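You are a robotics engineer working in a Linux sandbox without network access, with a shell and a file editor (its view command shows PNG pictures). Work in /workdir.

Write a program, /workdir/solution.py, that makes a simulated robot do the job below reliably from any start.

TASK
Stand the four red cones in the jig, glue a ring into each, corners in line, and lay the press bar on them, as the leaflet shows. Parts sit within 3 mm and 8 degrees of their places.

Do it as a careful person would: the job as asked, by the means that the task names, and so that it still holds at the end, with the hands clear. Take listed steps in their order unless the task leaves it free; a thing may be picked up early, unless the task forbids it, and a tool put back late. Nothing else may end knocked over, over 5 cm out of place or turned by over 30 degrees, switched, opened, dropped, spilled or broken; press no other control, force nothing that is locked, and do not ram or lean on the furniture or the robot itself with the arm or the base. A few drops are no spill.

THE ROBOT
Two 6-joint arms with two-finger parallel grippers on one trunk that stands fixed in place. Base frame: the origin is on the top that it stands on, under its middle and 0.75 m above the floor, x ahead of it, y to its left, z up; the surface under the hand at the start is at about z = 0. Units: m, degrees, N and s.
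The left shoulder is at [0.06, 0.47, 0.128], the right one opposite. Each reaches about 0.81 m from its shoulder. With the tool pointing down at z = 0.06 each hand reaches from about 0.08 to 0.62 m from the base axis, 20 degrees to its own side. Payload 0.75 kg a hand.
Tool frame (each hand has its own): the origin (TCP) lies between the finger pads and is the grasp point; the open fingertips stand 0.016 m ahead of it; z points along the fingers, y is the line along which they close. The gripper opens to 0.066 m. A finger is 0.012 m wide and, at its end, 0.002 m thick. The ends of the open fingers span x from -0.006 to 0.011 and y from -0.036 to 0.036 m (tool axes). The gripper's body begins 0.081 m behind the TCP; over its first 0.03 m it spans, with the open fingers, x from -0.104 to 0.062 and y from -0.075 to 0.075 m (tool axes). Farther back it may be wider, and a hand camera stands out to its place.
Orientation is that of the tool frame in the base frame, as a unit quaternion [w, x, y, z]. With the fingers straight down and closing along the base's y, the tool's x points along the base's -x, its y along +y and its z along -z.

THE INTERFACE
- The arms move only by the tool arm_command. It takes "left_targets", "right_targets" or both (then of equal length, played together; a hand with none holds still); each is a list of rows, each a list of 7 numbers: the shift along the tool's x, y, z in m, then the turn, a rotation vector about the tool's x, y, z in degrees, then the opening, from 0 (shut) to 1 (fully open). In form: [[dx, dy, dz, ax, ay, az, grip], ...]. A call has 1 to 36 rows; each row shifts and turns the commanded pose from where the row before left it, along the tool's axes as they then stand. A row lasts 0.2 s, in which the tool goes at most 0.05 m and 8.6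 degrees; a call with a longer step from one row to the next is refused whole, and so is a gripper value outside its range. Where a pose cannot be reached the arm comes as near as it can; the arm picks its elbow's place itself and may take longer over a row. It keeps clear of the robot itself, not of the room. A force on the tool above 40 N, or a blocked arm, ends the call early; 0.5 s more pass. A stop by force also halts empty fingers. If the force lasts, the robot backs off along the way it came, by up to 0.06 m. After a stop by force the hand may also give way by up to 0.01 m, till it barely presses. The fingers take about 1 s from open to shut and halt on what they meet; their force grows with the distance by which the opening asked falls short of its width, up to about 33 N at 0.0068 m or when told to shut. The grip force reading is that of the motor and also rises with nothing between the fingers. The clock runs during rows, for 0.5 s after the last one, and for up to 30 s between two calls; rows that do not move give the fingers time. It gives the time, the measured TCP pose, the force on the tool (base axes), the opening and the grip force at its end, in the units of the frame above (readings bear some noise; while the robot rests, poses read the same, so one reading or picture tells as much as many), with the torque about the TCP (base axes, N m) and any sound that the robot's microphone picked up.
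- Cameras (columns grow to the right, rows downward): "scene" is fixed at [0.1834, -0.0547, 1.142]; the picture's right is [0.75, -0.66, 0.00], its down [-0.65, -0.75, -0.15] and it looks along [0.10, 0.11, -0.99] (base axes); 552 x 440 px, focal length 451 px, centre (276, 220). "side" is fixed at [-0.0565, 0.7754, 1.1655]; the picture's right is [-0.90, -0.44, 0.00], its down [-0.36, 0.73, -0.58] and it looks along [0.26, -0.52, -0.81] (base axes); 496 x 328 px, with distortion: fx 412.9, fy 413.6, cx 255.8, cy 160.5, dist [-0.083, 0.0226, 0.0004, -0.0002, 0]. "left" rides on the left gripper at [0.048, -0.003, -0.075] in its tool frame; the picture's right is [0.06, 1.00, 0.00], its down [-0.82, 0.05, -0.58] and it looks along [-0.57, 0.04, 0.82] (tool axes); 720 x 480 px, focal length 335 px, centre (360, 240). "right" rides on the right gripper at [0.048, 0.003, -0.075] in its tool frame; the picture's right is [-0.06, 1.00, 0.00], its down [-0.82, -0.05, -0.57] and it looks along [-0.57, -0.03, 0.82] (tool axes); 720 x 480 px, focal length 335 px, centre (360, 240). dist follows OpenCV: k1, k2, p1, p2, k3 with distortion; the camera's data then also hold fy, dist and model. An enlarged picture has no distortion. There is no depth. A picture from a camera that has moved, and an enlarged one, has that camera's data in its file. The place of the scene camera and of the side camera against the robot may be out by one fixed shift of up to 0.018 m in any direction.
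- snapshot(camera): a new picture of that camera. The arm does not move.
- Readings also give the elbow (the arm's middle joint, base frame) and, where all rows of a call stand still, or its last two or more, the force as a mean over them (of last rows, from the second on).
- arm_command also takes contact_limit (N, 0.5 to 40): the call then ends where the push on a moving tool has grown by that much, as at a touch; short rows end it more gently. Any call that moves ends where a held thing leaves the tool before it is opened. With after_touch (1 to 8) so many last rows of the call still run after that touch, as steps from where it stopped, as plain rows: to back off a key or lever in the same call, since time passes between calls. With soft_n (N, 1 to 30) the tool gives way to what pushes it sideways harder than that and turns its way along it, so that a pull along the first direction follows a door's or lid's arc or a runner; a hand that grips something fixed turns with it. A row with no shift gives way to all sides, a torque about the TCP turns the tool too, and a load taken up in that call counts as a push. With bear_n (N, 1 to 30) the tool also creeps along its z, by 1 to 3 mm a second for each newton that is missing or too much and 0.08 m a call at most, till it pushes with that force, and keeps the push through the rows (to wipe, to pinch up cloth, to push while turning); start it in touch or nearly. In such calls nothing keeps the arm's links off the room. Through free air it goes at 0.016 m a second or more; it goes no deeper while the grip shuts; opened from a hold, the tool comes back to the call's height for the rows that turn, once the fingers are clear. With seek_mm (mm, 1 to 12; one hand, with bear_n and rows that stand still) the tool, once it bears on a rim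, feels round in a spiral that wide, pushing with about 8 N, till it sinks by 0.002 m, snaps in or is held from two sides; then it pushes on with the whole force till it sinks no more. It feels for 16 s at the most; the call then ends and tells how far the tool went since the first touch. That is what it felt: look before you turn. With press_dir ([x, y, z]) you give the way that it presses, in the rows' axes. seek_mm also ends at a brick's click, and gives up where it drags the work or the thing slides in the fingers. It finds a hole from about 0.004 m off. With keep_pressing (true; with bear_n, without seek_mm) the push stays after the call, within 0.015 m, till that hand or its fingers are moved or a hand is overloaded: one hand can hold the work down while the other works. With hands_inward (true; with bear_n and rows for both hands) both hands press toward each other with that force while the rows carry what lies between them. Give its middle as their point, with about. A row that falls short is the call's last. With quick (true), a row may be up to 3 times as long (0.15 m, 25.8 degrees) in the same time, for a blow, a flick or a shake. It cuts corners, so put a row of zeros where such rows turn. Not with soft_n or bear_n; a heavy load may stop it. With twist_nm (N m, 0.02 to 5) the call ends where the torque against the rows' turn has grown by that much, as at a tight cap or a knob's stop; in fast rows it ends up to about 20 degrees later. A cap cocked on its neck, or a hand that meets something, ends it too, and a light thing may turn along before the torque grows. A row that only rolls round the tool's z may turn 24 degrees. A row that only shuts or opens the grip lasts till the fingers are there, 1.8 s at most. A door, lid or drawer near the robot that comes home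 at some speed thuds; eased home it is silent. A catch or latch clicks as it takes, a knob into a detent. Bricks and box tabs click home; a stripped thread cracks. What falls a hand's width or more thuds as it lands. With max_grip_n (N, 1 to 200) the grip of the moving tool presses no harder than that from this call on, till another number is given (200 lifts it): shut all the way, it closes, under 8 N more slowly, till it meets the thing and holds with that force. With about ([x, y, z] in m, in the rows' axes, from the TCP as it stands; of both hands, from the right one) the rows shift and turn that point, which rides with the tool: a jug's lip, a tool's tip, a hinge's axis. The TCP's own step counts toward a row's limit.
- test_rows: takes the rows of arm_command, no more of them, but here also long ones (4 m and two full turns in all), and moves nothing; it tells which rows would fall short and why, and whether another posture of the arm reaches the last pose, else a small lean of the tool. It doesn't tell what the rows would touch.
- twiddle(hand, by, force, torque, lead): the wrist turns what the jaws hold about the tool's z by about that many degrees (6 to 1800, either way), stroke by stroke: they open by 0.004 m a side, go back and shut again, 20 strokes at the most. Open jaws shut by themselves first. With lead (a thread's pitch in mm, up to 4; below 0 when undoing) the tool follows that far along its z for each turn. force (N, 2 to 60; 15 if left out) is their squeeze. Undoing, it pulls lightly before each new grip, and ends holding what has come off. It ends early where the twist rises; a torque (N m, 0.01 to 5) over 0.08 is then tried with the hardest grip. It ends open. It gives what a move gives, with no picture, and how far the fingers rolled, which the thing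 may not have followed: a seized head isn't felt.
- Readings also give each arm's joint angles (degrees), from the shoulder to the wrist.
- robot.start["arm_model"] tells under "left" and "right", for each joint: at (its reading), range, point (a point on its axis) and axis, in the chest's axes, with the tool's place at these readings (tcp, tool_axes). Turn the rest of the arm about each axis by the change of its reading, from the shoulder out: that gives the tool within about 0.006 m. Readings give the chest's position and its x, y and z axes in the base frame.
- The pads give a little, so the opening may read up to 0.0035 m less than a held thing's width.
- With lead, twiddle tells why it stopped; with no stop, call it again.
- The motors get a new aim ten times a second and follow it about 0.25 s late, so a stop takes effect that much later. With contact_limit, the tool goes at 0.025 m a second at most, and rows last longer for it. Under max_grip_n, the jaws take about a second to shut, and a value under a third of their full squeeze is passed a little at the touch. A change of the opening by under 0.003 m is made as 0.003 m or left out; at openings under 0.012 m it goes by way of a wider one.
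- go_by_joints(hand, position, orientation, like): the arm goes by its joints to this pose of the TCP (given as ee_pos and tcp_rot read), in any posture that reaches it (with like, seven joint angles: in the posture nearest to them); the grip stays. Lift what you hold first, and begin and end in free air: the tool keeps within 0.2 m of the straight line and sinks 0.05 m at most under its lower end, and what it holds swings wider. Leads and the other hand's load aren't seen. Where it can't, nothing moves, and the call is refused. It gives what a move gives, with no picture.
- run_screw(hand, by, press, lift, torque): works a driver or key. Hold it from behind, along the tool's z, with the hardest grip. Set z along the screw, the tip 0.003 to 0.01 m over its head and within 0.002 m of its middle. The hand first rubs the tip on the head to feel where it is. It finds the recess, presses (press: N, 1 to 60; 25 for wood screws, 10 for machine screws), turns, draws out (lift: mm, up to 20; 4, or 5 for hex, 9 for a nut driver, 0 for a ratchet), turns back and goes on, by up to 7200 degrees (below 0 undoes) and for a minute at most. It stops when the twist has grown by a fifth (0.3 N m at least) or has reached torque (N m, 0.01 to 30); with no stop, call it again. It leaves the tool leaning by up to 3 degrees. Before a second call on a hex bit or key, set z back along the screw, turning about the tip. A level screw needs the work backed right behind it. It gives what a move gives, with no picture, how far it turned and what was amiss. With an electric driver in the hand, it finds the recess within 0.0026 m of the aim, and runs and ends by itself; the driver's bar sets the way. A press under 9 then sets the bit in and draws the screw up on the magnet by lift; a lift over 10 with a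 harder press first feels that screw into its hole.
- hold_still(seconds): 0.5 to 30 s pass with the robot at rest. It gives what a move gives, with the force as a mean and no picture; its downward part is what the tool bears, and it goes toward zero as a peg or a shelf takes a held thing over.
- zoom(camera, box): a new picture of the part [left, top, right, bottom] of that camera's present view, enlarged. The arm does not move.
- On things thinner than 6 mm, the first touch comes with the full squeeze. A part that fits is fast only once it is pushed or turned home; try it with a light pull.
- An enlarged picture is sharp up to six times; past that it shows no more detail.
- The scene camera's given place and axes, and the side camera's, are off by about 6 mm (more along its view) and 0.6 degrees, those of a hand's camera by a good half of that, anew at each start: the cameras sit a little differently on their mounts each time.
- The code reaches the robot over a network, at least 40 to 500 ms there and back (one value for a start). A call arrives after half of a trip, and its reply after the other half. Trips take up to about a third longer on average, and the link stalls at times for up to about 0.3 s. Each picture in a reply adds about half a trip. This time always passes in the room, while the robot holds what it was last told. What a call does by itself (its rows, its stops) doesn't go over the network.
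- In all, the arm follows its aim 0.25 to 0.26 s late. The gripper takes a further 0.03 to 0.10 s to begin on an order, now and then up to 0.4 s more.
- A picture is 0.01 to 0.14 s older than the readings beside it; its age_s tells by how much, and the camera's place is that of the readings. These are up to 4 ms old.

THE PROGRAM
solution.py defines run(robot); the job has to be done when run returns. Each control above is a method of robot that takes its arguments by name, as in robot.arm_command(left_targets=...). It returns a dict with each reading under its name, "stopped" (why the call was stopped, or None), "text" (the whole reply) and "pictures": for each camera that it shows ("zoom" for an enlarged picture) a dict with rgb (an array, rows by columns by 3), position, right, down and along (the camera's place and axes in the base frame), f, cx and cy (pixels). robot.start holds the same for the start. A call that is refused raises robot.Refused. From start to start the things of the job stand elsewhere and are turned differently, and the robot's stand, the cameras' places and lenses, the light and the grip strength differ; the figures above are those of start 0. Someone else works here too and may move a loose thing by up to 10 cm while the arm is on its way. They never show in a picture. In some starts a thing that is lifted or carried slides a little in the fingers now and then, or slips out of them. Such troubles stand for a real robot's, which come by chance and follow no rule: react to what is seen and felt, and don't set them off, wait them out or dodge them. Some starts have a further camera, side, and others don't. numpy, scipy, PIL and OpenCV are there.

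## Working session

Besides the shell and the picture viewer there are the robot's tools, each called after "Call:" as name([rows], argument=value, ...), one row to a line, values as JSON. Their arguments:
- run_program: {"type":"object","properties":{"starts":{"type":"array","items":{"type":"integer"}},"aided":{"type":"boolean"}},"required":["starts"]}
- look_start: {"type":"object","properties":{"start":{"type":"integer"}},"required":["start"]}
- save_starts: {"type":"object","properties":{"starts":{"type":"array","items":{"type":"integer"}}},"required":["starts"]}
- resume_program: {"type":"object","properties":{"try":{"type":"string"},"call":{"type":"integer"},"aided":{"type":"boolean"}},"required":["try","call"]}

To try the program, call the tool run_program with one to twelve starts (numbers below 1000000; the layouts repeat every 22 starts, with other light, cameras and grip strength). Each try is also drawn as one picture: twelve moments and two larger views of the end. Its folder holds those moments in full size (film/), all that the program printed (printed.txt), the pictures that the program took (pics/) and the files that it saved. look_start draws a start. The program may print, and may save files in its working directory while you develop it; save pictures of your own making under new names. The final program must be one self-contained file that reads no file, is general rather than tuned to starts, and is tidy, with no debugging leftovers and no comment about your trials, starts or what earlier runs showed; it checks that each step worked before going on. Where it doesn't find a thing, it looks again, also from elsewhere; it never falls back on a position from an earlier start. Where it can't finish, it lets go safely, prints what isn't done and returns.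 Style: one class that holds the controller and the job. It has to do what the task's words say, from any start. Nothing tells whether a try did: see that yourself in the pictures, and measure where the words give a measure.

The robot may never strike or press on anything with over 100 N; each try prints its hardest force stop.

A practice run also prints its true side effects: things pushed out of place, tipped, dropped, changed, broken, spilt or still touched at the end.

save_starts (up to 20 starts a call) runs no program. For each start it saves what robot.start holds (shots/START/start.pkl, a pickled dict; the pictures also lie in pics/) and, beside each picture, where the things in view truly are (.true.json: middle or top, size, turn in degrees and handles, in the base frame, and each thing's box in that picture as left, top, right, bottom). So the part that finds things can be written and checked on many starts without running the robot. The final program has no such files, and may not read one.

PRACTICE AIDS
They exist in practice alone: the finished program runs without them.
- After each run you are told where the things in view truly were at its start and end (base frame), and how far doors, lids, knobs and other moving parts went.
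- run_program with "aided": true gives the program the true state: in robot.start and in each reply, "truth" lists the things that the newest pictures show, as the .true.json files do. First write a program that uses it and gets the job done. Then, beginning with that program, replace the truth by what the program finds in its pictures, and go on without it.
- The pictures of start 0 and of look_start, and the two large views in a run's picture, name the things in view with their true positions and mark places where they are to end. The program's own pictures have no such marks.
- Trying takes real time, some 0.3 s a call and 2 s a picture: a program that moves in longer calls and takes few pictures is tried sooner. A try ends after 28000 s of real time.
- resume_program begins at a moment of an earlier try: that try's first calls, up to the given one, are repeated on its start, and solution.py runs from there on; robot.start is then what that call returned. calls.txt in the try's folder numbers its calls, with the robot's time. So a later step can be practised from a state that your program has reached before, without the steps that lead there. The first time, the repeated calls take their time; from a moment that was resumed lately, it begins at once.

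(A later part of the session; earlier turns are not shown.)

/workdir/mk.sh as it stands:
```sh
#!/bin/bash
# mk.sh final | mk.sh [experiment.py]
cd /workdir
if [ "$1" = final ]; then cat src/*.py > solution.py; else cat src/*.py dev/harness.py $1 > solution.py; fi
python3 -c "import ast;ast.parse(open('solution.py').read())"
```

```bash
cd /workdir && cat src/g*.py
```

```text
    # ------------------------------------------------------------ finding things

    def park(self, *hands):
        for hand in hands:
            if abs(self.joints(hand) - PARKED).max() > 5:
                self.play(hand, self.route(hand, self.joints(hand), PARKED), 1.2)
            if self.arms[hand].adrift:
                self.realign(hand)

    def check_seat(self, name, socket, seat):
        """Counts a part as seated if it has been seen close enough to its seat; tells whether."""
        miss = inv(seat) @ self.nodes[name].local
        if norm(miss[:3, 3]) > 0.004 or norm(rotvec(miss)) > 7:
            return False
        self.set_node(name, "jig", seat, spread(0.3, 0.3, 0.5, 0.4, 0.4, 0.4))
        self.seated[label_of(name), socket] = name
        if label_of(name) == "ring" and self.last_let_go > self.fresh_until[socket] + 5:
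            self.unglued.append(socket)
        return True

    def search_seats(self, view, label):
        """Looks for the missing parts of a kind in their seats, where they may have fallen."""
        for socket in range(KINDS[label].count):
            ready = label != "ring" or ("cone", socket) in self.seated
            if ready and self.missing(label) and (label, socket) not in self.seated:
                name, seat = self.missing(label)[0], seats_of(label, socket)[0]
                self.set_node(name, "jig", seat, spread(3, 3, 5, 3, 3, 2))
                if not self.observe(self.close_up(name) if view.source == "scene" else view, name):
                    del self.nodes[name]
                elif not self.check_seat(name, socket, seat):
                    self.hand_over(name, None, spread(3, 3, 3, 3, 3, 3))

    def close_up(self, name):
        return self.zoom("scene", carry(self.place(name), kind_of(name).balls[:, :3]))

    def review(self, view):
        """Forgets the loose things that have gone from their places and looks for all missing."""
        if "jig" in self.nodes:
            self.observe(view, "jig")
        for name in self.loose() if view.source == "scene" else ():
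            self.add_doubt(name, 0.01 * self.nodes[name].wander)
            if not self.observe(view, name) and self.observe(self.close_up(name), name) is False:
                self.forget(name)
        for label in KINDS:
            self.discover(view, label)
            if label in self.strayed and label in SEAT_HEIGHT:
                self.search_seats(view, label)

    def survey(self):
        """Looks with the scene camera, then from above with the hands', till all is found."""
        self.review(self.snapshot("scene"))
        if self.missing(*KINDS):
            self.park(*SIDE)
            self.review(self.snapshot("scene"))
        for hand, spot, yaw in LOOKOUTS:
            lookout = pose(spot, tool_axes(yaw, -15))
            if self.missing(*KINDS) and self.strain(hand, [lookout]) < np.inf:
                self.travel(hand, lookout)
                self.review(self.snapshot(hand))
                self.review(self.snapshot("scene"))
                self.park(hand)
        if self.missing("jig"):
            raise RuntimeError("the jig isn't to be found")

    def calibrate_arm(self, hand):
        """Finds how the arm's readings are out, from the bench as its camera sees it."""
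        side = SIDE[hand]
        for spot, yaw, pitch in (((-0.03, 0.22, 0.24), -70, -5), ((0, 0.3, 0.2), 10, -25)):
            spot = self.place("jig")[:3, 3] + np.multiply(spot, [1, side, 1])
            self.travel(hand, pose(spot, tool_axes(yaw * side, pitch)))
            view = self.snapshot(hand)
            for name in self.things():
                self.observe(view, name)
        self.park(hand)

    # ------------------------------------------------------------ taking hold

    def way_in(self, hand, name, grasp):
        """The cost of bringing the open hand round a thing and of lifting it."""
        tool = self.place(name) @ grasp
        if tool[2, 2] > -0.2 or lowest_point(fingertips(FULL_OPENING), tool) < 0.002:
            return np.inf
        return self.strain(hand, [tool @ pose(-STAND_OFF * Z), tool, raised(tool, 0.03)], (name, "bench"))

    def best_grasp(self, label, onward):
        """The easiest way to take a loose thing of a kind; onward adds the cost of what follows.

        One that has fallen onto the jig is in the way, and goes first.
        """
        grip, options, names = GRIPS[label], [], self.loose(label)
        names = [name for name in names if (abs(self.seen_from("jig", name)[:2, 3]) < (0.05, 0.2)).all()] or names
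        for hand, (awkward, style) in itertools.product(SIDE, grip.grasps):
            ways = []
            for name, (cost, yaw) in itertools.product(names, grip.turns):
                grasp = spin(yaw * Z) @ style
                cost += awkward + self.way_in(hand, name, grasp)
                if cost < np.inf:
                    cost += self.effort(hand, self.place(name) @ grasp)
                    ways.append(Record(cost=cost, hand=hand, name=name, grasp=grasp))
            options += sorted(ways, key=lambda way: way.cost)[:2]
        best = Record(cost=np.inf)
        for way in sorted(options, key=lambda way: way.cost):
            if way.cost < best.cost:
                way.cost += onward(way.hand, way.name, way.grasp)
                best = min(best, way, key=lambda way: way.cost)
        if best.cost == np.inf:
            raise RuntimeError(f"neither hand has a way to take a {label}" if names else f"found no {label}")
        return best.hand, best.name, best.grasp

    def effort(self, hand, tool):
        """A cost of a tool pose that is far from the arm's present posture or from its easiest."""
        joints = self.posture(hand, tool)
        return 0.1 * abs(joints - PARKED).sum() + 0.2 * abs(joints - self.joints(hand)).max()

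    def reach_for(self, hand, name, grasp):
        """Brings the open hand round a thing, looking at it all the way in.

        Tells whether that worked: if the thing turns out to lie otherwise, the hand draws back.
        """
        aim, cost = self.place(name) @ grasp, self.way_in(hand, name, grasp)
        self.travel(hand, aim @ pose(-STAND_OFF * Z))
        seen = self.sees(hand, name, "jig")
        if seen and norm(to_twist(inv(aim) @ self.place(name) @ grasp)) < 25 \
                and self.way_in(hand, name, grasp) < cost + 150:
            for distance in (0.032, 0, 0, 0):
                aim = self.place(name) @ grasp
                self.settle(hand, aim @ pose(-distance * Z), 6 if distance else 2, tries=2)
                seen = self.sees(hand, name)
                if not seen or norm((self.place(name) @ grasp - aim)[:3, 3]) > 0.012:
                    self.glide(hand, aim @ pose(-STAND_OFF * Z))
                    break
                if norm((inv(grasp) @ self.seen_from(name, hand))[:3, 3]) < 0.0022:
                    return True
            else:
                return True
        if not seen:
            self.forget(name)
            self.discover(self.snapshot(hand), label_of(name))
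            if name not in self.nodes:
                self.survey()
        return False

    def is_upright(self, name):
        return self.place(name)[2, 2] > 0.95

    def home_of(self, name):
        """Where a loose thing belongs, from the jig: where it is, but for a bottle that has
        fallen over or is a little off its former place."""
        here = inv(self.place("jig")) @ levelled(self.place(name), kind_of(name).rests[0])
        home = self.homes.get(name, here)
        if name == "bottle" and (norm((here - home)[:3, 3]) < 0.03 or not self.is_upright(name)):
            return home
        return here

    def pick(self, label, onward):
        """Grips a thing of a kind and lifts it; gives the hand."""
        grip = GRIPS[label]
        for hand in SIDE:
            self.set_grip(hand, grip.opening)
        for _ in range(5):
            hand, name, grasp = self.best_grasp(label, onward)
            self.park(other_hand(hand))
            if self.reach_for(hand, name, grasp):
                break
        else:
            raise RuntimeError(f"the {name} doesn't stay in one place")
        arm = self.arms[hand]
        self.set_grip(hand, 0, max_grip_n=grip.force)
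        if not grip.widths[0] < arm.width < grip.widths[1]:
            self.add_doubt(name, self.nodes[name].wander)
            raise RuntimeError(f"the fingers missed the {name}")
        arm.load, arm.grasp, self.homes[name] = name, self.seen_from(name, hand), self.home_of(name)
        self.hand_over(name, hand, spread(2, 2, 2, 1.5, 1.5, 1.5))
        self.glide(hand, raised(self.place(hand), 0.03))
        if not self.sees(hand, name):
            raise RuntimeError(f"the {name} doesn't show in the hand")
        return hand

    # ------------------------------------------------------------ setting down

    def best_seat(self, hand, name, grasp, socket):
        """The cost of the easiest seat for a thing held so, and that seat."""
        label, options = label_of(name), []
        grip, touched = GRIPS[label], (name, self.seated.get(("cone", socket)))
        for seat in seats_of(label, socket):
            tools = [raised(self.place("jig") @ seat, height) @ grasp
                     for height in np.linspace(grip.hover, grip.release, 3)]
            cost = self.strain(hand, tools, touched)
            if cost < np.inf:
                cost += self.way_back(hand, tools[-1], touched)[0] + self.effort(hand, tools[0])
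            options.append((cost, seat))
        return min(options, key=lambda option: option[0])

    def fetch(self, label, socket):
        """Takes a thing of a kind; gives the hand and the seat to which it is to go."""
        hand = self.pick(label, lambda *way: self.best_seat(*way, socket)[0])
        name, held = self.load_of(hand)
        cost, seat = self.best_seat(hand, name, inv(held), socket)
        if cost == np.inf:
            raise RuntimeError(f"the {name} can't be brought to its seat as it is held")
        return hand, seat

    def tool_for(self, hand, seat, height):
        """The tool pose that holds the hand's load at a height above a pose on the jig."""
        return raised(self.place("jig") @ seat, height) @ inv(self.load_of(hand)[1])

    def look_at_load(self, hand):
        """The hand's camera looks, and the scene camera at the nozzle and at the bar's holes."""
        name = self.arms[hand].load
        if not self.sees(hand, name, "jig", *self.things("cone")):
            raise RuntimeError(f"the {name} doesn't show in the hand")
        for point in carry(self.place(name), CLOSE_UPS.get(name, np.zeros((0, 3)))):
            self.look_closely("scene", point, 0.08, "jig", *self.things("cone"), name)

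    def hover(self, hand, seat, height):
        self.travel(hand, self.tool_for(hand, seat, height))
        self.look_at_load(hand)

    def bring(self, hand, seat, height, within):
        """Moves the load to a height above a pose on the jig, till it is seen there."""
        for _ in range(4):
            self.settle(hand, self.tool_for(hand, seat, height), within)
            self.look_at_load(hand)
            if self.miss(hand, self.tool_for(hand, seat, height)) < within + 1.5:
                break

    def way_back(self, hand, tool, touched):
        """The cost of the easiest way for the open hand to draw back, and that way."""
        ways = []
        for swing in (0, 15, -15, 30, -30):
            swung = pose(tool[:3, 3], turn(swing * Z) @ tool[:3, :3])
            way = between(tool, swung @ pose(-WITHDRAWAL * Z), 3)
            ways.append((self.strain(hand, way, touched) + abs(swing), way))
        return min(ways, key=lambda way: way[0])

    def let_go(self, hand, *touched):
        """Opens the hand and draws it back; fingers that are caught in something rise first."""
        arm = self.arms[hand]
        opening, arm.load = arm.opening, None
        self.set_grip(hand, opening)
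        for _ in range(4):
            if arm.width < opening - 0.003:
                self.set_grip(hand, max(arm.width - 0.003, 0))
                self.glide(hand, raised(self.place(hand), 0.003), speed=0.2)
                self.set_grip(hand, opening)
        self.glide(hand, *self.way_back(hand, self.place(hand), touched)[1])

    def release(self, hand, socket, seat):
        """Lets the load drop into its seat, draws back and checks that it sits there."""
        name, self.last_let_go = self.arms[hand].load, self.clock
        self.set_node(name, "jig", seat, spread(2, 2, 3, 2, 2, 2))
        try:
            self.let_go(hand, name, self.seated.get(("cone", socket)))
            if not (self.sees(hand, name, "jig", *self.seated.values()) and self.check_seat(name, socket, seat)):
                raise RuntimeError(f"the {name} doesn't sit right")
        finally:
            if name not in self.seated.values():
                self.forget(name)

    def best_rest(self, hand, name, grasp, home, planned):
        """The cost of the easiest way to set a thing down at or near its home, and its pose then.

        One that has turned in the fingers since the planned grasp may have to land a little askew.
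        """
        parts, home, best = kind_of(name).parts, self.place("jig") @ home, (np.inf, None)
        shifts = [(0, 0), *itertools.product((0.025, 0.05, 0.1, 0.15), range(0, 360, 45))]
        for (reach, bearing), yaw, way in itertools.product(
                shifts, sorted(range(-180, 180, 15), key=abs), (grasp, *between(grasp, planned, 2))):
            cost = 20000 * reach + 10 * min(abs(yaw), 60) + 40 * norm(rotvec(inv(grasp) @ way))
            if cost < best[0]:
                place = pose(home[:3, 3] + reach * turn(bearing * Z)[:, 0], turn(yaw * Z) @ home[:3, :3])
                place = place @ way @ inv(grasp)
                place = raised(place, lowest_point(parts, home) - lowest_point(parts, place))
                cost += self.strain(hand, [raised(place, height) @ grasp for height in (0.03, 0)],
                                    ["bench"], (name, inv(grasp)))
                if cost < best[0]:
                    cost += self.way_back(hand, place @ grasp, (name, "bench"))[0] / 4
                    best = min(best, (cost, inv(self.place("jig")) @ place), key=lambda option: option[0])
        return best

    def carry_home(self, hand):
        """Takes the load to above the place where it is to be set down; gives that place."""
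        name, planned = self.arms[hand].load, self.arms[hand].grasp
        for step in range(3):
            cost, place = self.best_rest(hand, name, inv(self.load_of(hand)[1]), self.homes[name], planned)
            if cost == np.inf:
                raise RuntimeError(f"there is no room to set the {name} down")
            if not step or self.miss(hand, self.tool_for(hand, place, 0.03)) > 30:
                self.travel(hand, self.tool_for(hand, place, 0.03))
                self.sees(hand, name, "jig")
            else:
                break
        return place

    def set_down(self, hand, place):
        name = self.arms[hand].load
        self.settle(hand, self.tool_for(hand, place, -0.001), 3, 0.4, tries=2)
        self.set_on_bench(name, self.place(name), kind_of(name).rests[0], 4)
        self.let_go(hand, name, "bench")

    # ------------------------------------------------------------ the steps

    def prepare(self):
        for hand in SIDE:
            self.calibrate_camera(hand)
        self.park(*SIDE)
        self.survey()
        for hand in SIDE:
            self.calibrate_arm(hand)
        self.calibrated = True

    def stand_cone(self, socket):
        hand, seat = self.fetch("cone", socket)
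        self.hover(hand, seat, GRIPS["cone"].hover)
        self.bring(hand, seat, 0.03, 3)
        self.settle(hand, self.tool_for(hand, seat, GRIPS["cone"].release), 2.5, tries=3)
        self.release(hand, socket, seat)

    def best_bead(self, hand, socket, grasp):
        """The cost of the easiest way to draw the nozzle along a seat, and the bottle's poses.

        The nozzle points at the middle of the stretch, so that it leans clear of the rim.
        """
        best, cone = (np.inf, None), self.seated["cone", socket]
        for tilt, yaw, roll in itertools.product((25, 35, 45, 55), range(0, 360, 30), range(-50, 51, 25)):
            cost, span = (tilt - 25) ** 2 / 6, 120 if tilt < 50 else 90
            axes = tool_axes(yaw, tilt, roll - heading(grasp[:3, 2]))
            bead = [pose(glue_spot(socket, yaw + k), axes) @ inv(NOZZLE) for k in range(-span, span + 1, 30)]
            tools = [raised(self.place("jig") @ dab, height) @ grasp for height in (0.04, 0) for dab in bead[::2]]
            if cost < best[0] and self.posture(hand, tools[0]) is not None:
                cost += self.effort(hand, tools[0]) + self.strain(hand, tools, [cone], ("bottle", inv(grasp)))
                best = min(best, (cost, bead), key=lambda option: option[0])
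        return best

    def lay_bead(self, hand, socket, depth):
        """Draws the nozzle round most of a cone's seat, aimed a depth below it."""
        cost, bead = self.best_bead(hand, socket, inv(self.load_of(hand)[1]))
        if cost == np.inf:
            raise RuntimeError("the nozzle can't be brought to the seat")
        middle = len(bead) // 2
        inward = (SOCKET_Y[socket] * Y - carry(bead[0], NOZZLE[:3, 3])) * [1, 1, 0]
        first = pose(0.002 * inward / norm(inward)) @ bead[0]
        self.hover(hand, bead[middle], 0.03)
        self.bring(hand, first, 0.013, 2)
        self.settle(hand, self.tool_for(hand, first, 0), 2.5, 0.3, tries=2)
        for stretch in (bead[1:middle + 1], bead[middle + 1:]):
            self.fresh_until[socket] = self.clock + 2 + OPEN_TIME
            self.glide(hand, *(self.tool_for(hand, dab, -depth) for dab in stretch), speed=0.17, pressing=True)
        self.glide(hand, raised(self.place(hand), 0.035), speed=1, pressing=True)

    def glue_on(self, socket):
        """The area, in square mm, of the glue that shows on a cone's seat."""
        cone = self.seated["cone", socket]
        view = self.look_closely("scene", self.place(cone)[:3, 3], 0.05, cone)
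        corners = np.array([glue_spot(socket, direction) for direction in range(30, 391, 60)])
        middle = np.vstack([np.linspace(a, b, 32, endpoint=False) for a, b in zip(corners, corners[1:])])
        outward = (middle - SOCKET_Y[socket] * Y) * [1, 1, 0] / 0.0275
        seat = middle + np.arange(-4, 4.1)[:, None, None] / 1000 * outward
        return look_up(colour_map(view, "white"), pixel_of(view, carry(self.place("jig"), seat))).sum()

    def put_glue(self, socket):
        hand = self.pick("bottle", lambda hand, _, grasp: self.best_bead(hand, socket, grasp)[0])
        for depth in (0.001, 0.003, 0.005):
            self.lay_bead(hand, socket, depth)
            place = self.carry_home(hand)
            if self.glue_on(socket) > 150:
                return self.set_down(hand, place)
        raise RuntimeError("no glue shows on the seat")

    def check_fresh(self, socket, needed):
        if self.clock + needed > self.fresh_until[socket]:
            raise RuntimeError("the glue would be dry before the ring is in")

    def glue_ring(self, socket):
        """Puts glue on a cone's seat and sets a ring into it while the glue is fresh."""
        if not self.loose("ring"):
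            raise RuntimeError("found no ring")
        self.put_glue(socket)
        hand, seat = self.fetch("ring", socket)
        self.check_fresh(socket, 8)
        self.hover(hand, seat, GRIPS["ring"].hover)
        self.bring(hand, seat, 0.02, 4)
        bite = 0.016 - lowest_point(fingertips(self.arms[hand].width), inv(self.load_of(hand)[1]))
        self.settle(hand, self.tool_for(hand, seat, bite + 0.003), 2, 0.3, tries=2)
        self.check_fresh(socket, 0)
        self.release(hand, socket, seat)

    def stand_bottle(self):
        hand = self.pick("bottle", lambda hand, name, grasp:
                         self.best_rest(hand, name, grasp, self.home_of(name), grasp)[0])
        self.set_down(hand, self.carry_home(hand))

    def hole_misses(self):
        """Where the underside of each of the bar's holes is from the top of its pin."""
        holes = carry(self.seen_from("jig", "bar"), HOLES)
        return holes - np.sign(holes[:, 1:2]) * PIN_Y * Y - PIN_TOP * Z

    def lay_bar(self):
        hand, seat = self.fetch("bar", 0)
        level = PIN_TOP - SEAT_HEIGHT["bar"] - HOLES[0, 2]
        self.hover(hand, seat, GRIPS["bar"].hover)
        self.bring(hand, seat, level + 0.012, 2)
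        for _ in range(8):
            for _ in range(10):
                self.glide(hand, self.tool_for(hand, seat, level + 0.005), speed=0.3)
                if norm(self.hole_misses()[:, :2], axis=1).max() < 0.0012:
                    break
            self.look_at_load(hand)
            if norm(self.hole_misses()[:, :2], axis=1).max() < 0.0018:
                self.glide(hand, self.tool_for(hand, seat, level - 0.008), speed=0.2)
                self.add_doubt("bar", spread(1.5, 0.3, 0.5, 1, 1, 2))
                self.look_at_load(hand)
                if self.hole_misses()[:, 2].max() < -0.003:
                    break
        else:
            raise RuntimeError("the bar doesn't go onto the pins")
        self.glide(hand, self.tool_for(hand, seat, GRIPS["bar"].release), speed=0.2)
        self.release(hand, 0, seat)

    # ------------------------------------------------------------ the job

    def left_to_do(self):
        """The steps that aren't done, in their order, each with what it is called."""
        cones = [(f"stand a cone in socket {socket + 1}", partial(self.stand_cone, socket))
                 for socket in range(4) if ("cone", socket) not in self.seated]
        rings = [(f"glue a ring into cone {socket + 1}", partial(self.glue_ring, socket))
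                 for socket in RING_ORDER if ("ring", socket) not in self.seated]
        bar = [("lay the press bar on the rings", self.lay_bar)] * (("bar", 0) not in self.seated)
        fallen = "bottle" not in self.nodes or not self.is_upright("bottle")
        bottle = [("stand the glue bottle in its place", self.stand_bottle)] * fallen
        return cones + (bottle + rings + bar if rings else bar + bottle)

    def recover(self):
        """Draws the hands back from whatever they were at, sets down what they hold and parks them."""
        self.take_readings(self.robot.hold_still(seconds=1.0))
        for hand, arm in self.arms.items():
            if arm.load:
                self.glide(hand, raised(self.place(hand), 0.05))
                self.set_down(hand, self.carry_home(hand))
            elif arm.grip == 0 or self.gaps(hand, self.joints(hand)).min() < MARGIN:
                self.let_go(hand, *self.things(), "bench")
        self.park(*SIDE)

    def attempt(self, action):
        """Tells whether an action went through."""
        try:
            action()
        except (RuntimeError, self.robot.Refused) as trouble:
            print("Trouble:", trouble)
            return False
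        return True

    def next_step(self):
        """Looks at the bench and takes the first step that is left."""
        if not self.calibrated:
            self.prepare()
        self.survey()
        for _, step in self.left_to_do()[:1]:
            step()

    def work(self):
        self.take_readings(self.robot.hold_still(seconds=0.5))
        troubles = 0
        while self.left_to_do() and troubles < MOST_TROUBLES:
            if not self.attempt(self.next_step):
                troubles += 1
                any(self.attempt(self.recover) for _ in range(3))
        any(self.attempt(self.recover) for _ in range(3))
        for step, _ in self.left_to_do():
            print("Not done:", step)
        for socket in self.unglued:
            print(f"Not done: the ring of cone {socket + 1} fell in where there was no fresh glue")


def run(robot):
    Assembly(robot).work()
```

```bash
cd /workdir && cat dev/harness.py dev/det.py dev/lib.py dev/off.py dev/plan6.py dev/lift.py dev/starts.py dev/ed.py lg
```

```text
# ================= development harness (not part of the final program)
import time, pickle, traceback, copy, os
np.set_printoptions(precision=2, suppress=True, linewidth=200)
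LOG = open('log.txt', 'w')
def P(*a):
    print(*a, file=LOG, flush=True)
def overlay(view, items, blockers=()):
    im = np.clip(255 * (view.rgb[..., ::-1] * 0.8) ** 0.8, 0, 255).astype(np.uint8).copy()
    for parts, rel, bl, col in items:
        e = visible_edges(view, parts, rel, bl, 3)
        for u in project(view, carry(rel, e.points)): cv2.circle(im, (int(u[0]), int(u[1])), 0, col, -1)
    return im
class Counting:
    def __init__(s, robot):
        s.robot = robot; s.start = robot.start; s.Refused = robot.Refused; s.n = 0; s.t = robot.start.get('time_s', 0); s.truth = robot.start.get('truth'); s.last = robot.start
    def __getattr__(s, k):
        f = getattr(s.robot, k)
        def g(**kw):
            r = f(**kw); s.n += 1; s.t = r.get('time_s', s.t); s.last = r
            if r.get('truth'): s.truth = r['truth']
            if r.get('stopped'): P('   STOP', r['stopped'], '|', r['text'][:600].replace('\n', ' / '))
            elif k == 'arm_command':
                extra = [l for l in r['text'].split('\n') if not any(w in l.split(':')[0] for w in ('left_', 'right_', 'chest', 'time_s'))]
                if extra and extra != getattr(Counting, 'seen', None): Counting.seen = extra; P('   TEXT', extra)
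            return r
        return g
CEN = {'cone': (0, 0, -.0495), 'ring': (0, 0, .008), 'bottle': (0, 0, .054), 'bar': (0, 0, .024)}
class Dev(Assembly):
    def __init__(s, robot):
        s.robot = robot
        if 'scene' in robot.start.get('pictures', {}) and robot.start.get('time_s', 1) < .5: super().__init__(robot)
    def tag(s): return f'[{s.robot.n} {s.robot.t:.0f}s]'
    def absorb(s, camera, name, fit, wanted=True):
        before = s.seen_from(camera, name); odd = s.weigh(camera, name, fit)[2]
        ok = super().absorb(camera, name, fit, wanted)
        msg = ''
        k = name.split()[0]
        if s.robot.truth and k in CEN:
            c = carry(s.place(name), CEN[k]); T = [t for t in s.robot.truth if k in t['name']]
            if T:
                b = min(T, key=lambda t: norm(c - t['centre'])); msg = f"truth err {(c - b['centre']) * 1e3} yaw {b['yaw']} tilt {b['tilt']}"
        P(s.tag(), ' fit', camera[:5], name, f'sh {fit.share:.2f} n {fit.count} odd {odd:.0f} d', to_twist(inv(before) @ s.seen_from(camera, name)).round(1), 'local', to_twist(s.nodes[name].local).round(1) if s.nodes[name].parent else '', msg, '' if ok else 'REFUSED')
        return ok
    def observe(s, view, name, wanted=False):
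        r = super().observe(view, name, wanted)
        if r is False: P(s.tag(), ' MISS', view.camera, name)
        view.drawn = getattr(view, 'drawn', []) + [(kind_of(name).parts, s.seen_from(view.camera, name), s.blockers(view, name), (0, 255, 0) if r else (0, 0, 255))]
        cv2.imwrite(f'o{view.n:03d}_{view.source}.jpg', overlay(view, view.drawn))
        return r
    def view_of(s, camera, picture):
        v = super().view_of(camera, picture); v.n = s.robot.n
        if camera in SIDE: P(s.tag(), ' creep', to_twist(inv(s.arms[camera].tool) @ camera_pose(picture) @ inv(CAMERA_MOUNT[camera])))
        return v
    def match_spot(s, camera, label, lying, spot):
        f = super().match_spot(camera, label, lying, spot); P(s.tag(), ' spot', camera, label, lying.height, spot[:2] * 1e3, f'{f.share:.2f} {f.count} m {f.merit:.2f}'); return f
    def play(s, hand, path, speed, pressing=False):
        a = s.arms[hand]; lean = a.lean.copy(); q0 = s.joints(hand)
        super().play(hand, path, speed, pressing)
        e = s.joints(hand) - path[-1]; T = chain(hand, path[-1])[-1]
        P(s.tag(), hand[0], 'q', s.joints(hand).round(0), 'dq', (path[-1] - q0).round(1), 'e', e.round(2), 'flip', ((a.lean - lean) / 2).astype(int), 'mm', ((chain(hand, s.joints(hand))[-1] - T)[:3, 3] * 1e3).round(1), f'w {a.width * 1e3:.1f}')
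    def set_grip(s, hand, opening, **kw):
        n = s.robot.n; super().set_grip(hand, opening, **kw)
        if n != s.robot.n: P(s.tag(), 'grip', hand, opening, kw, s.arms[hand].width, s.robot.last[hand + '_finger_force'])
    def route(s, hand, start, goal):
        t = time.process_time(); p = super().route(hand, start, goal)
        P(s.tag(), ' route', len(p), f'gap {s.gaps(hand, p, load=s.load_of(hand)).min() * 1e3:.0f} cpu {time.process_time() - t:.1f}'); return p
    def best_bead(s, hand, socket, grasp):
        t = time.process_time(); c, d = super().best_bead(hand, socket, grasp); B = d[0] if d else np.eye(4); P(s.tag(), f' bead {hand[0]} s{socket} c{c:.0f} az{heading(B[:,2]):.0f} t{angle_between(B[:3,2],-Z):.0f} h{heading((B@grasp)[:,2]):.0f} cpu {time.process_time() - t:.1f}'); return c, d
    def best_rest(s, hand, name, grasp, home, planned):
        t = time.process_time(); c, p = super().best_rest(hand, name, grasp, home, planned); P(s.tag(), f' rest {name} c{c:.0f}', None if p is None else to_twist(inv(home) @ p).round(), 'turned', to_twist(inv(planned) @ grasp).round(), f'cpu {time.process_time() - t:.1f}'); return c, p
    def check_fresh(s, socket, needed):
        P(s.tag(), f' AGE s{socket} {s.clock - s.fresh_until[socket] + OPEN_TIME:.1f} needed {needed}'); super().check_fresh(socket, needed)
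    def check_seat(s, name, socket, seat):
        m = to_twist(inv(seat) @ s.nodes[name].local); r = super().check_seat(name, socket, seat); P(s.tag(), ' SEAT', name, socket, m.round(1), r); return r
    def forget(s, name):
        P(s.tag(), ' FORGET', name); super().forget(name)
    def attempt(s, action):
        def g():
            try: action()
            except (RuntimeError, s.robot.Refused) as e: P(s.tag(), '!! TROUBLE', e); raise
        return super().attempt(g)
    def best_grasp(s, label, onward):
        t = time.process_time(); h, n, g = super().best_grasp(label, onward); T = s.place(n) @ g
        P(s.tag(), ' grasp', h, n, s.place(n)[:3, 3] * 1e3, f'head {heading(-T[:,0] if T[2,2] < -.99 else T[:,2]):.0f} slant {angle_between(T[:3,2],-Z):.0f} cpu {time.process_time() - t:.1f}'); return h, n, g
    def glue_on(s, k):
        d = super().glue_on(k); P(s.tag(), f' GLUE {k} area {d:.0f} pic {s.robot.n}'); return d
    def hole_misses(s):
        m = super().hole_misses(); t = (m * 1e3).round(1).tolist()
        if t != getattr(Dev, 'hm', None): Dev.hm = t; P(s.tag(), ' HOLES', t)
        return m
    def glide(s, hand, *tools, **kw):
        super().glide(hand, *tools, **kw); L = s.arms[hand].load
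        if L and 'jig' in s.nodes:
            F = s.seen_from('jig', L) @ (NOZZLE if L == 'bottle' else np.eye(4)); k = 0 if L == 'bar' else SOCKET_Y[np.argmin(abs(SOCKET_Y - F[1, 3]))]
            P(s.tag(), ' AT', L, (F[:3, 3] - [0, k, SEAT_HEIGHT.get(label_of(L), .1165)]) * 1e3, 'rot', rotvec(F), f'miss {s.miss(hand, tools[-1]):.1f} F', s.robot.last.get(hand + '_wrist_force'))
    def checkpoint(s, label):
        pickle.dump({k: v for k, v in s.__dict__.items() if k != 'robot'}, open(f'cp_{label}.pkl', 'wb')); P(s.tag(), 'CHECKPOINT', label, 'call', s.robot.n)
        P('   offsets', {h: a.offsets for h, a in s.arms.items()})
    def restore(s, path):
        s.__dict__.update(pickle.load(open(path, 'rb')))
        st = path.split('_start')[1].split('/')[0]
        s.robot.start = {**s.robot.start, 'pictures': {c: {**__import__('json').load(open(f'{os.path.dirname(path)}/pics/000_{c}.json')), 'rgb': cv2.imread(f'{os.path.dirname(path)}/pics/000_{c}.png')} for c in ('scene', 'left', 'right')}} if not hasattr(s, 'lenses') else s.robot.start
        if not hasattr(s, 'lenses'): s.lenses = {c: lens_of(p) for c, p in s.robot.start['pictures'].items()}
        for a in s.arms.values(): a.opening = getattr(a, 'opening', .066); a.adrift = getattr(a, 'adrift', False)
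        if 'left_ee_pos' in s.robot.start: s.take_readings(s.robot.start)
for _n in [n for n in ('prepare', 'pick', 'stand_cone', 'lay_bead', 'glue_ring', 'lay_bar', 'recover', 'set_down', 'stand_bottle') if hasattr(Assembly, n)]:
    def _wrap(_n=_n):
        def f(s, *a, **k):
            P(s.tag(), '==', _n, [x for x in a if isinstance(x, (str, int))])
            r = getattr(Assembly, _n)(s, *a, **k)
            if _n not in ('set_down', 'lay_bead'): s.checkpoint(f'{s.robot.n:03d}_{_n}')
            return r
        setattr(Dev, _n, f)
    _wrap()
def run(robot):
    job = Dev(Counting(robot))
    try: main(job)
    except Exception: P(traceback.format_exc()); print(traceback.format_exc()[-400:])
    P(job.tag(), 'END cpu', time.process_time())
def main(job): job.work()
exec(open('/workdir/dev/lib.py').read())
import time
def truth_of(st):
    T={}
    for f in glob.glob(f'shots/{st}/pics/*true.json'):
        for t in json.load(open(f))['things']: T[(t['name'],*t['centre'])]=t
    return list(T.values())
CEN={'cone':(0,0,-.0495),'ring':(0,0,.008),'bottle':(0,0,.054),'bar':(0,0,.024)}
for st in map(int,sys.argv[1:]):
    S=pickle.load(open(f'shots/{st}/start.pkl','rb'))
    def zoom(camera,box):
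        p=dict(S['pictures'][camera]);H,W=p['rgb'].shape[:2];k=W/(box[2]-box[0])
        p['rgb']=cv2.warpAffine(p['rgb'],np.array([[k,0,-box[0]*k+.5*k-.5],[0,k,-box[1]*k+.5*k-.5]]),(W,H),flags=cv2.INTER_CUBIC)
        p['f']*=k;p['cx']=(p['cx']-box[0])*k;p['cy']=(p['cy']-box[1])*k;return {'pictures':{'zoom':p}}
    J=Assembly(Record(start=S,zoom=zoom));t=time.time();log=[]
    ms=J.match_spot
    def m2(view,sort,spot):
        f=ms(view,sort,spot);log.append(f'{sort.colour[0:2]}{f.share:.2f}');return f
    J.match_spot=m2
    v=J.view_of('scene',S['pictures']['scene'])
    for k in KINDS: J.discover(v,k)
    T=truth_of(st);out=[]
    for n in J.things():
        if n=='jig': continue
        k=n.split()[0];c=carry(J.place(n),CEN[k]);b=min([t for t in T if k in t['name']],key=lambda t:norm(c-t['centre']))
        ye=wrap(heading(J.place(n)[:,1])-b['yaw']-(90 if k=='bottle' else 0),60 if k=='ring' else 180)
        out.append(f'{norm(c-b["centre"])*1e3:.0f}/{ye:.0f}')
    print(st,len(J.things()),f'{time.time()-t:.1f}s',to_twist(J.place('jig'))[2:5],' '.join(out),'|',' '.join(log))
import glob,json,pickle,os,sys
_src=''.join(open(f).read() for f in sorted(glob.glob('/workdir/src/*.py')));open('/tmp/all.py','w').write(_src);exec(compile(_src,'/tmp/all.py','exec'))
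np.set_printoptions(precision=2, suppress=True, linewidth=170)
def load(f):
    c=json.load(open(f[:-4]+'.json'));c['rgb']=cv2.imread(f)[...,::-1].copy();return c
def overlay(view,items,sc=1,blockers=()):
    im=np.clip(255*(view.rgb[...,::-1]*0.8)**0.8,0,255).astype(np.uint8);im=cv2.resize(im,None,fx=sc,fy=sc,interpolation=cv2.INTER_CUBIC)
    for parts,rel in items:
        e=visible_edges(view,parts,rel,blockers,3)
        for u in project(view,carry(rel,e.points)): cv2.circle(im,(int(u[0]*sc),int(u[1]*sc)),0,(0,255,0),-1)
    return im
def grid(ims,cols,out='/workdir/v/a.png'):
    H=max(i.shape[0] for i in ims);W=max(i.shape[1] for i in ims);M=np.zeros((-(-len(ims)//cols)*H,cols*W,3),np.uint8)
    for k,i in enumerate(ims): M[k//cols*H:k//cols*H+i.shape[0],k%cols*W:k%cols*W+i.shape[1]]=i
    cv2.imwrite(out,M)
exec(open('/workdir/dev/lib.py').read())
import time
def truth_of(st):
    T={}
    for f in glob.glob(f'shots/{st}/pics/*true.json'):
        for t in json.load(open(f))['things']: T[(t['name'],*t['centre'])]=t
    return list(T.values())
def job_of(st):
    S=pickle.load(open(f'shots/{st}/start.pkl','rb'));J=Assembly(Record(start=S));n={}
    T=truth_of(st);c=np.array([t['centre'] for t in T if 'cone' in t['name']])
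    J.set_on_bench('jig',pose((c[:,0].min()+.013,c[:,1].min()-.308,0)),KINDS["jig"].rests[0],1)
    for t in T:
        k=[k for k in KINDS if k in t['name']]
        if not k: continue
        k=k[0];name=J.missing(k)[0]
        if k=='cone':
            R=turn((t['yaw']-90)*Z)@turn(71.3*Y);F=pose(t['centre']+R[:,2]*.0495,R)
        else: F=pose([*t['centre'][:2],0],turn((t['yaw']-(0 if k=='bottle' else 90))*Z))
        J.set_on_bench(name,F,KINDS[k].rests[0],1)
    for h in SIDE: J.arms[h].reading=PARKED.copy()
    return J
def seated(st):
    J=job_of(st)
    for k,n in enumerate(J.things('cone')): J.set_node(n,'jig',pose((0,SOCKET_Y[k],SEAT_HEIGHT["cone"])),SLACK); J.seated['cone',k]=n
    return J
exec(open('/workdir/dev/off.py').read())
def desc(J,h,n,g):
    T=J.place(n)@g;return f'{h[0]} {(J.place(n)[:2,3]*1e3).round()} s{angle_between(T[:3,2],-Z):.0f} p{J.strain(h,[T],(n,"bench")):.0f}'
for st in map(int,sys.argv[1:]):
    J=job_of(st);t=time.time();L=[]
    print(st,'lookouts',[J.strain(h,[pose(s,tool_axes(y,-15))])<np.inf for h,s,y in LOOKOUTS])
    def put(label,k):
        for a in J.arms.values(): a.width=a.opening=GRIPS[label].opening
        try: h,n,g=J.best_grasp(label,lambda *w:J.best_seat(*w,k)[0])
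        except RuntimeError: h=None;n=J.loose(label)[0];seat=seats_of(label,k)[0];o='FAIL'
        if h: c,seat=J.best_seat(h,n,g,k);o=desc(J,h,n,g)+f' c{c:.0f}'
        J.set_node(n,'jig',seat,SLACK);J.seated[label,k]=n;return o
    print('   jig',J.place('jig')[:2,3]*1e3,'cones',[put('cone',k) for k in range(4)],'%.1fs'%(time.time()-t));t=time.time()
    S=range(0,360,60)
    try:
        h,n,g=J.best_grasp('bottle',lambda h,n,g:J.best_bead(h,0,g)[0]+J.best_bead(h,3,g)[0]);out=[];d0=desc(J,h,n,g);J.arms[h].width=.021
        for s in RING_ORDER:
            c,d=J.best_bead(h,s,g);B=d[0];d=dict(enumerate(d))
            gp=J.gaps(h,[J.posture(h,J.place('jig')@b@g) for b in d.values()],[J.seated['cone',s]],('bottle',inv(g))).min()*1e3 if c<np.inf else 0
            out.append(f'g{gp:.0f} c{c:.0f} az{heading(B[:,2]):.0f} t{angle_between(B[:3,2],-Z):.0f} h{heading((B@g)[:,2]):.0f}')
        J.arms[h].width=.066
        print('   glue',d0,out,'%.1fs'%(time.time()-t))
    except RuntimeError: print('   glue FAIL')
    t=time.time();print('   rings',[put('ring',k) for k in RING_ORDER],'bar',put('bar',0),'%.1fs'%(time.time()-t),flush=True)
def truth(job, t, h):
    R = job.robot; job.snapshot('scene'); job.snapshot(h)
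    P('TRUTH', t, R.t, sorted([(x['name'][-4:], *x['centre'][1:]) for x in R.truth if 'cone' in x['name'] or 'ring' in x['name']]))
def lift_test(job, ks):
    for k in ks:
        h = 'left' if k > 1 else 'right'; a = job.arms[h]; job.park(other_hand(h)); job.set_grip(h, 0.0)
        def tool(z): return job.place('jig') @ pose((0, SOCKET_Y[k], 0.1005 + z), tool_axes(-60 if k > 1 else 30, 0)) @ pose((-0.004, 0, -0.016))
        job.travel(h, tool(0.06)); job.sees(h, job.seated['cone', k], 'jig')
        job.settle(h, tool(0.02), 1.2); job.sees(h, job.seated['cone', k], 'jig')
        job.settle(h, tool(0.01), 1.2); job.glide(h, tool(-0.003), speed=.3)
        job.set_grip(h, 0.03)
        job.glide(h, tool(0.02), speed=.3); truth(job, f'up {k} w {a.width}', h)
        job.glide(h, tool(0.0), speed=.3); job.set_grip(h, 0.0); job.glide(h, tool(0.06))
STARTS = {0: [0.1834, -0.0547, 1.142], 1: [-0.0991, -0.2658, 1.4132], 2: [0.0246, -0.1126, 1.137], 3: [-0.0019, -0.0447, 1.1637], 4: [0.0432, -0.0094, 1.1483], 5: [-0.008, -0.1025, 1.1646], 6: [0.0164, -0.0952, 1.155], 7: [-0.046, -0.081, 1.0874], 8: [0.1172, 0.0649, 1.1208], 9: [-0.0418, -0.1552, 1.1508], 10: [-0.0231, -0.2275, 1.1238], 11: [0.4584, 0.0473, 1.1311], 12: [-0.0509, -0.2893, 1.1372], 13: [-0.0976, -0.1677, 1.4431], 14: [-0.0549, 0.0537, 1.1535], 15: [0.2252, -0.0909, 1.2083], 16: [0.026, 0.059, 1.168], 17: [-0.0891, -0.008, 1.1218], 18: [-0.1517, 0.0689, 1.128], 19: [0.2425, -0.1711, 1.176], 20: [0.3846, -0.1369, 1.1567], 21: [-0.0095, -0.1156, 1.0545], 22: [-0.0499, -0.0002, 1.0847], 23: [-0.0273, -0.1129, 1.0858], 24: [0.0154, -0.0478, 1.1459], 25: [-0.0584, -0.243, 1.131], 26: [0.2214, -0.1361, 1.1728], 27: [0.1423, -0.0268, 1.1968], 28: [-0.0284, -0.2603, 1.1174], 29: [0.0102, 0.0651, 1.104], 30: [0.2303, 0.04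, 1.1355], 31: [-0.1339, -0.2069, 1.1088], 32: [0.0171, -0.0804, 1.1506], 33: [0.1954, -0.0434, 1.1514], 34: [0.01, -0.0792, 1.1626], 35: [0.0387, -0.1432, 1.1098], 36: [-0.0924, -0.1853, 1.0902], 37: [-0.0311, -0.016, 1.1813], 38: [-0.1956, 0.2075, 1.4454], 39: [0.399, 0.0138, 1.1765]}
def start_no(job):
    p = job.robot.start['pictures']['scene']['position']
    return min(STARTS, key=lambda s: norm(np.subtract(STARTS[s], p)))
def sub(f,a,b,n=1):
    f=f if '/' in f else [x for x in __import__('glob').glob('/workdir/src/*.py') if x.split('/')[-1][0]==f][0]
    s=open(f).read(); assert s.count(a)>=1,(f,a); open(f,'w').write(s.replace(a,b) if n==0 else s.replace(a,b,n))
def cut(f,a,b,new):
    """replace from the start of a up to (not including) b"""
    f=f if '/' in f else [x for x in __import__('glob').glob('/workdir/src/*.py') if x.split('/')[-1][0]==f][0]
    s=open(f).read(); i=s.index(a); j=s.index(b,i+len(a)) if b else len(s); open(f,'w').write(s[:i]+new+s[j:])
#!/bin/bash
# lg run [width]
grep -v -e creep -e TEXT /workdir/runs/$1/log.txt | sed -e 's/  */ /g' -e 's/\[ /[/g' -e 's/ \]/]/g' | cut -c1-${2:-170}
```

```bash
cd /workdir && sed -i 's/def m2(view,sort,spot):/def m2(camera,label,lying,spot):/; s/f=ms(view,sort,spot);log.append(f.{sort.colour\[0:2\]}{f.share:.2f}.);return f/f=ms(camera,label,lying,spot);log.append(f"{label[0:2]}{f.share:.2f}");return f/' dev/det.py && python3 dev/det.py 0 1 2 3 15 19 20 21 && ./mk.sh
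```

```text
0 9 3.8s [  0.1  281.94 -29.57] 2/-0 4/-0 3/0 0/-0 2/-2 1/-2 2/0 1/-69 | ji0.46 ji0.52 ji0.55 ji0.84 co0.59 co0.66 co0.66 co0.61 ba0.96 ri0.64 ri0.69 ri0.57 ri0.63 ri0.15 ri0.13 ri0.06 ri0.09 ri0.19 bo0.74
1 6 3.7s [ -0.1  275.1  -81.27] 3/-0 8/0 9/5 9/2 7/-46 | ji0.62 ji0.63 ji0.62 ji0.91 co0.51 co0.57 co0.63 co0.52 ba0.78 ri0.53 ri0.56 ri0.65 ri0.69 ri0.06 ri0.16 ri0.00 ri0.06 bo0.74
2 7 3.6s [  0.03 285.79 -18.92] 13/1 11/0 12/-1 11/-1 12/-1 10/1 | ji0.43 ji0.58 ji0.55 ji0.90 co0.54 co0.61 co0.59 co0.55 ba0.87 ri0.71 ri0.69 ri0.70 ri0.71 ri0.06 ri0.00 ri0.06 bo0.49 bo0.49
3 6 3.1s [ -0.16 284.31 -17.67] 11/-0 13/0 13/1 13/-2 13/-2 | ji0.45 ji0.59 ji0.60 ji0.89 co0.55 co0.56 co0.54 ba0.84 ri0.70 ri0.69 ri0.76 ri0.71 ri0.46 ri0.09 ri0.10 ri0.07 bo0.42
15 10 3.0s [  0.35 223.67  22.98] 9/0 8/-0 7/-0 9/-0 8/-0 9/-0 9/2 7/-0 6/23 | ji0.44 ji0.53 ji0.85 co0.62 co0.70 co0.65 co0.51 ba0.99 ri0.67 ri0.69 ri0.80 ri0.69 ri0.14 ri0.37 ri0.08 bo0.56
19 8 2.9s [ -0.03 270.08 -31.36] 9/-0 9/-0 9/0 13/-0 15/-3 13/-16 13/0 | ji0.46 ji0.49 ji0.61 ji0.85 co0.60 co0.62 co0.69 co0.62 ba0.95 ri0.70 ri0.67 ri0.64 ri0.56 ri0.09 ri0.08 bo0.49
20 4 4.6s [  0.04 282.96 -31.19] 4/-0 3/-5 2/3 | ji0.41 ji0.53 ji0.52 ji0.72 co0.59 co0.59 co0.60 co0.53 ba0.65 ba0.60 ba0.87 ri0.62 ri0.47 ri0.62 ri0.50 ri0.00 ri0.35 ri0.08 ri0.29 ri0.04 bo0.40
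21 6 3.3s [ -0.19 289.97 -87.65] 12/-0 11/0 11/1 11/0 10/-2 | ji0.48 ji0.61 ji0.90 co0.58 co0.57 co0.56 co0.57 ba0.86 ri0.74 ri0.71 ri0.80 ri0.69 ri0.09 ri0.01 ri0.04 ri0.19 bo0.45 bo0.43
```

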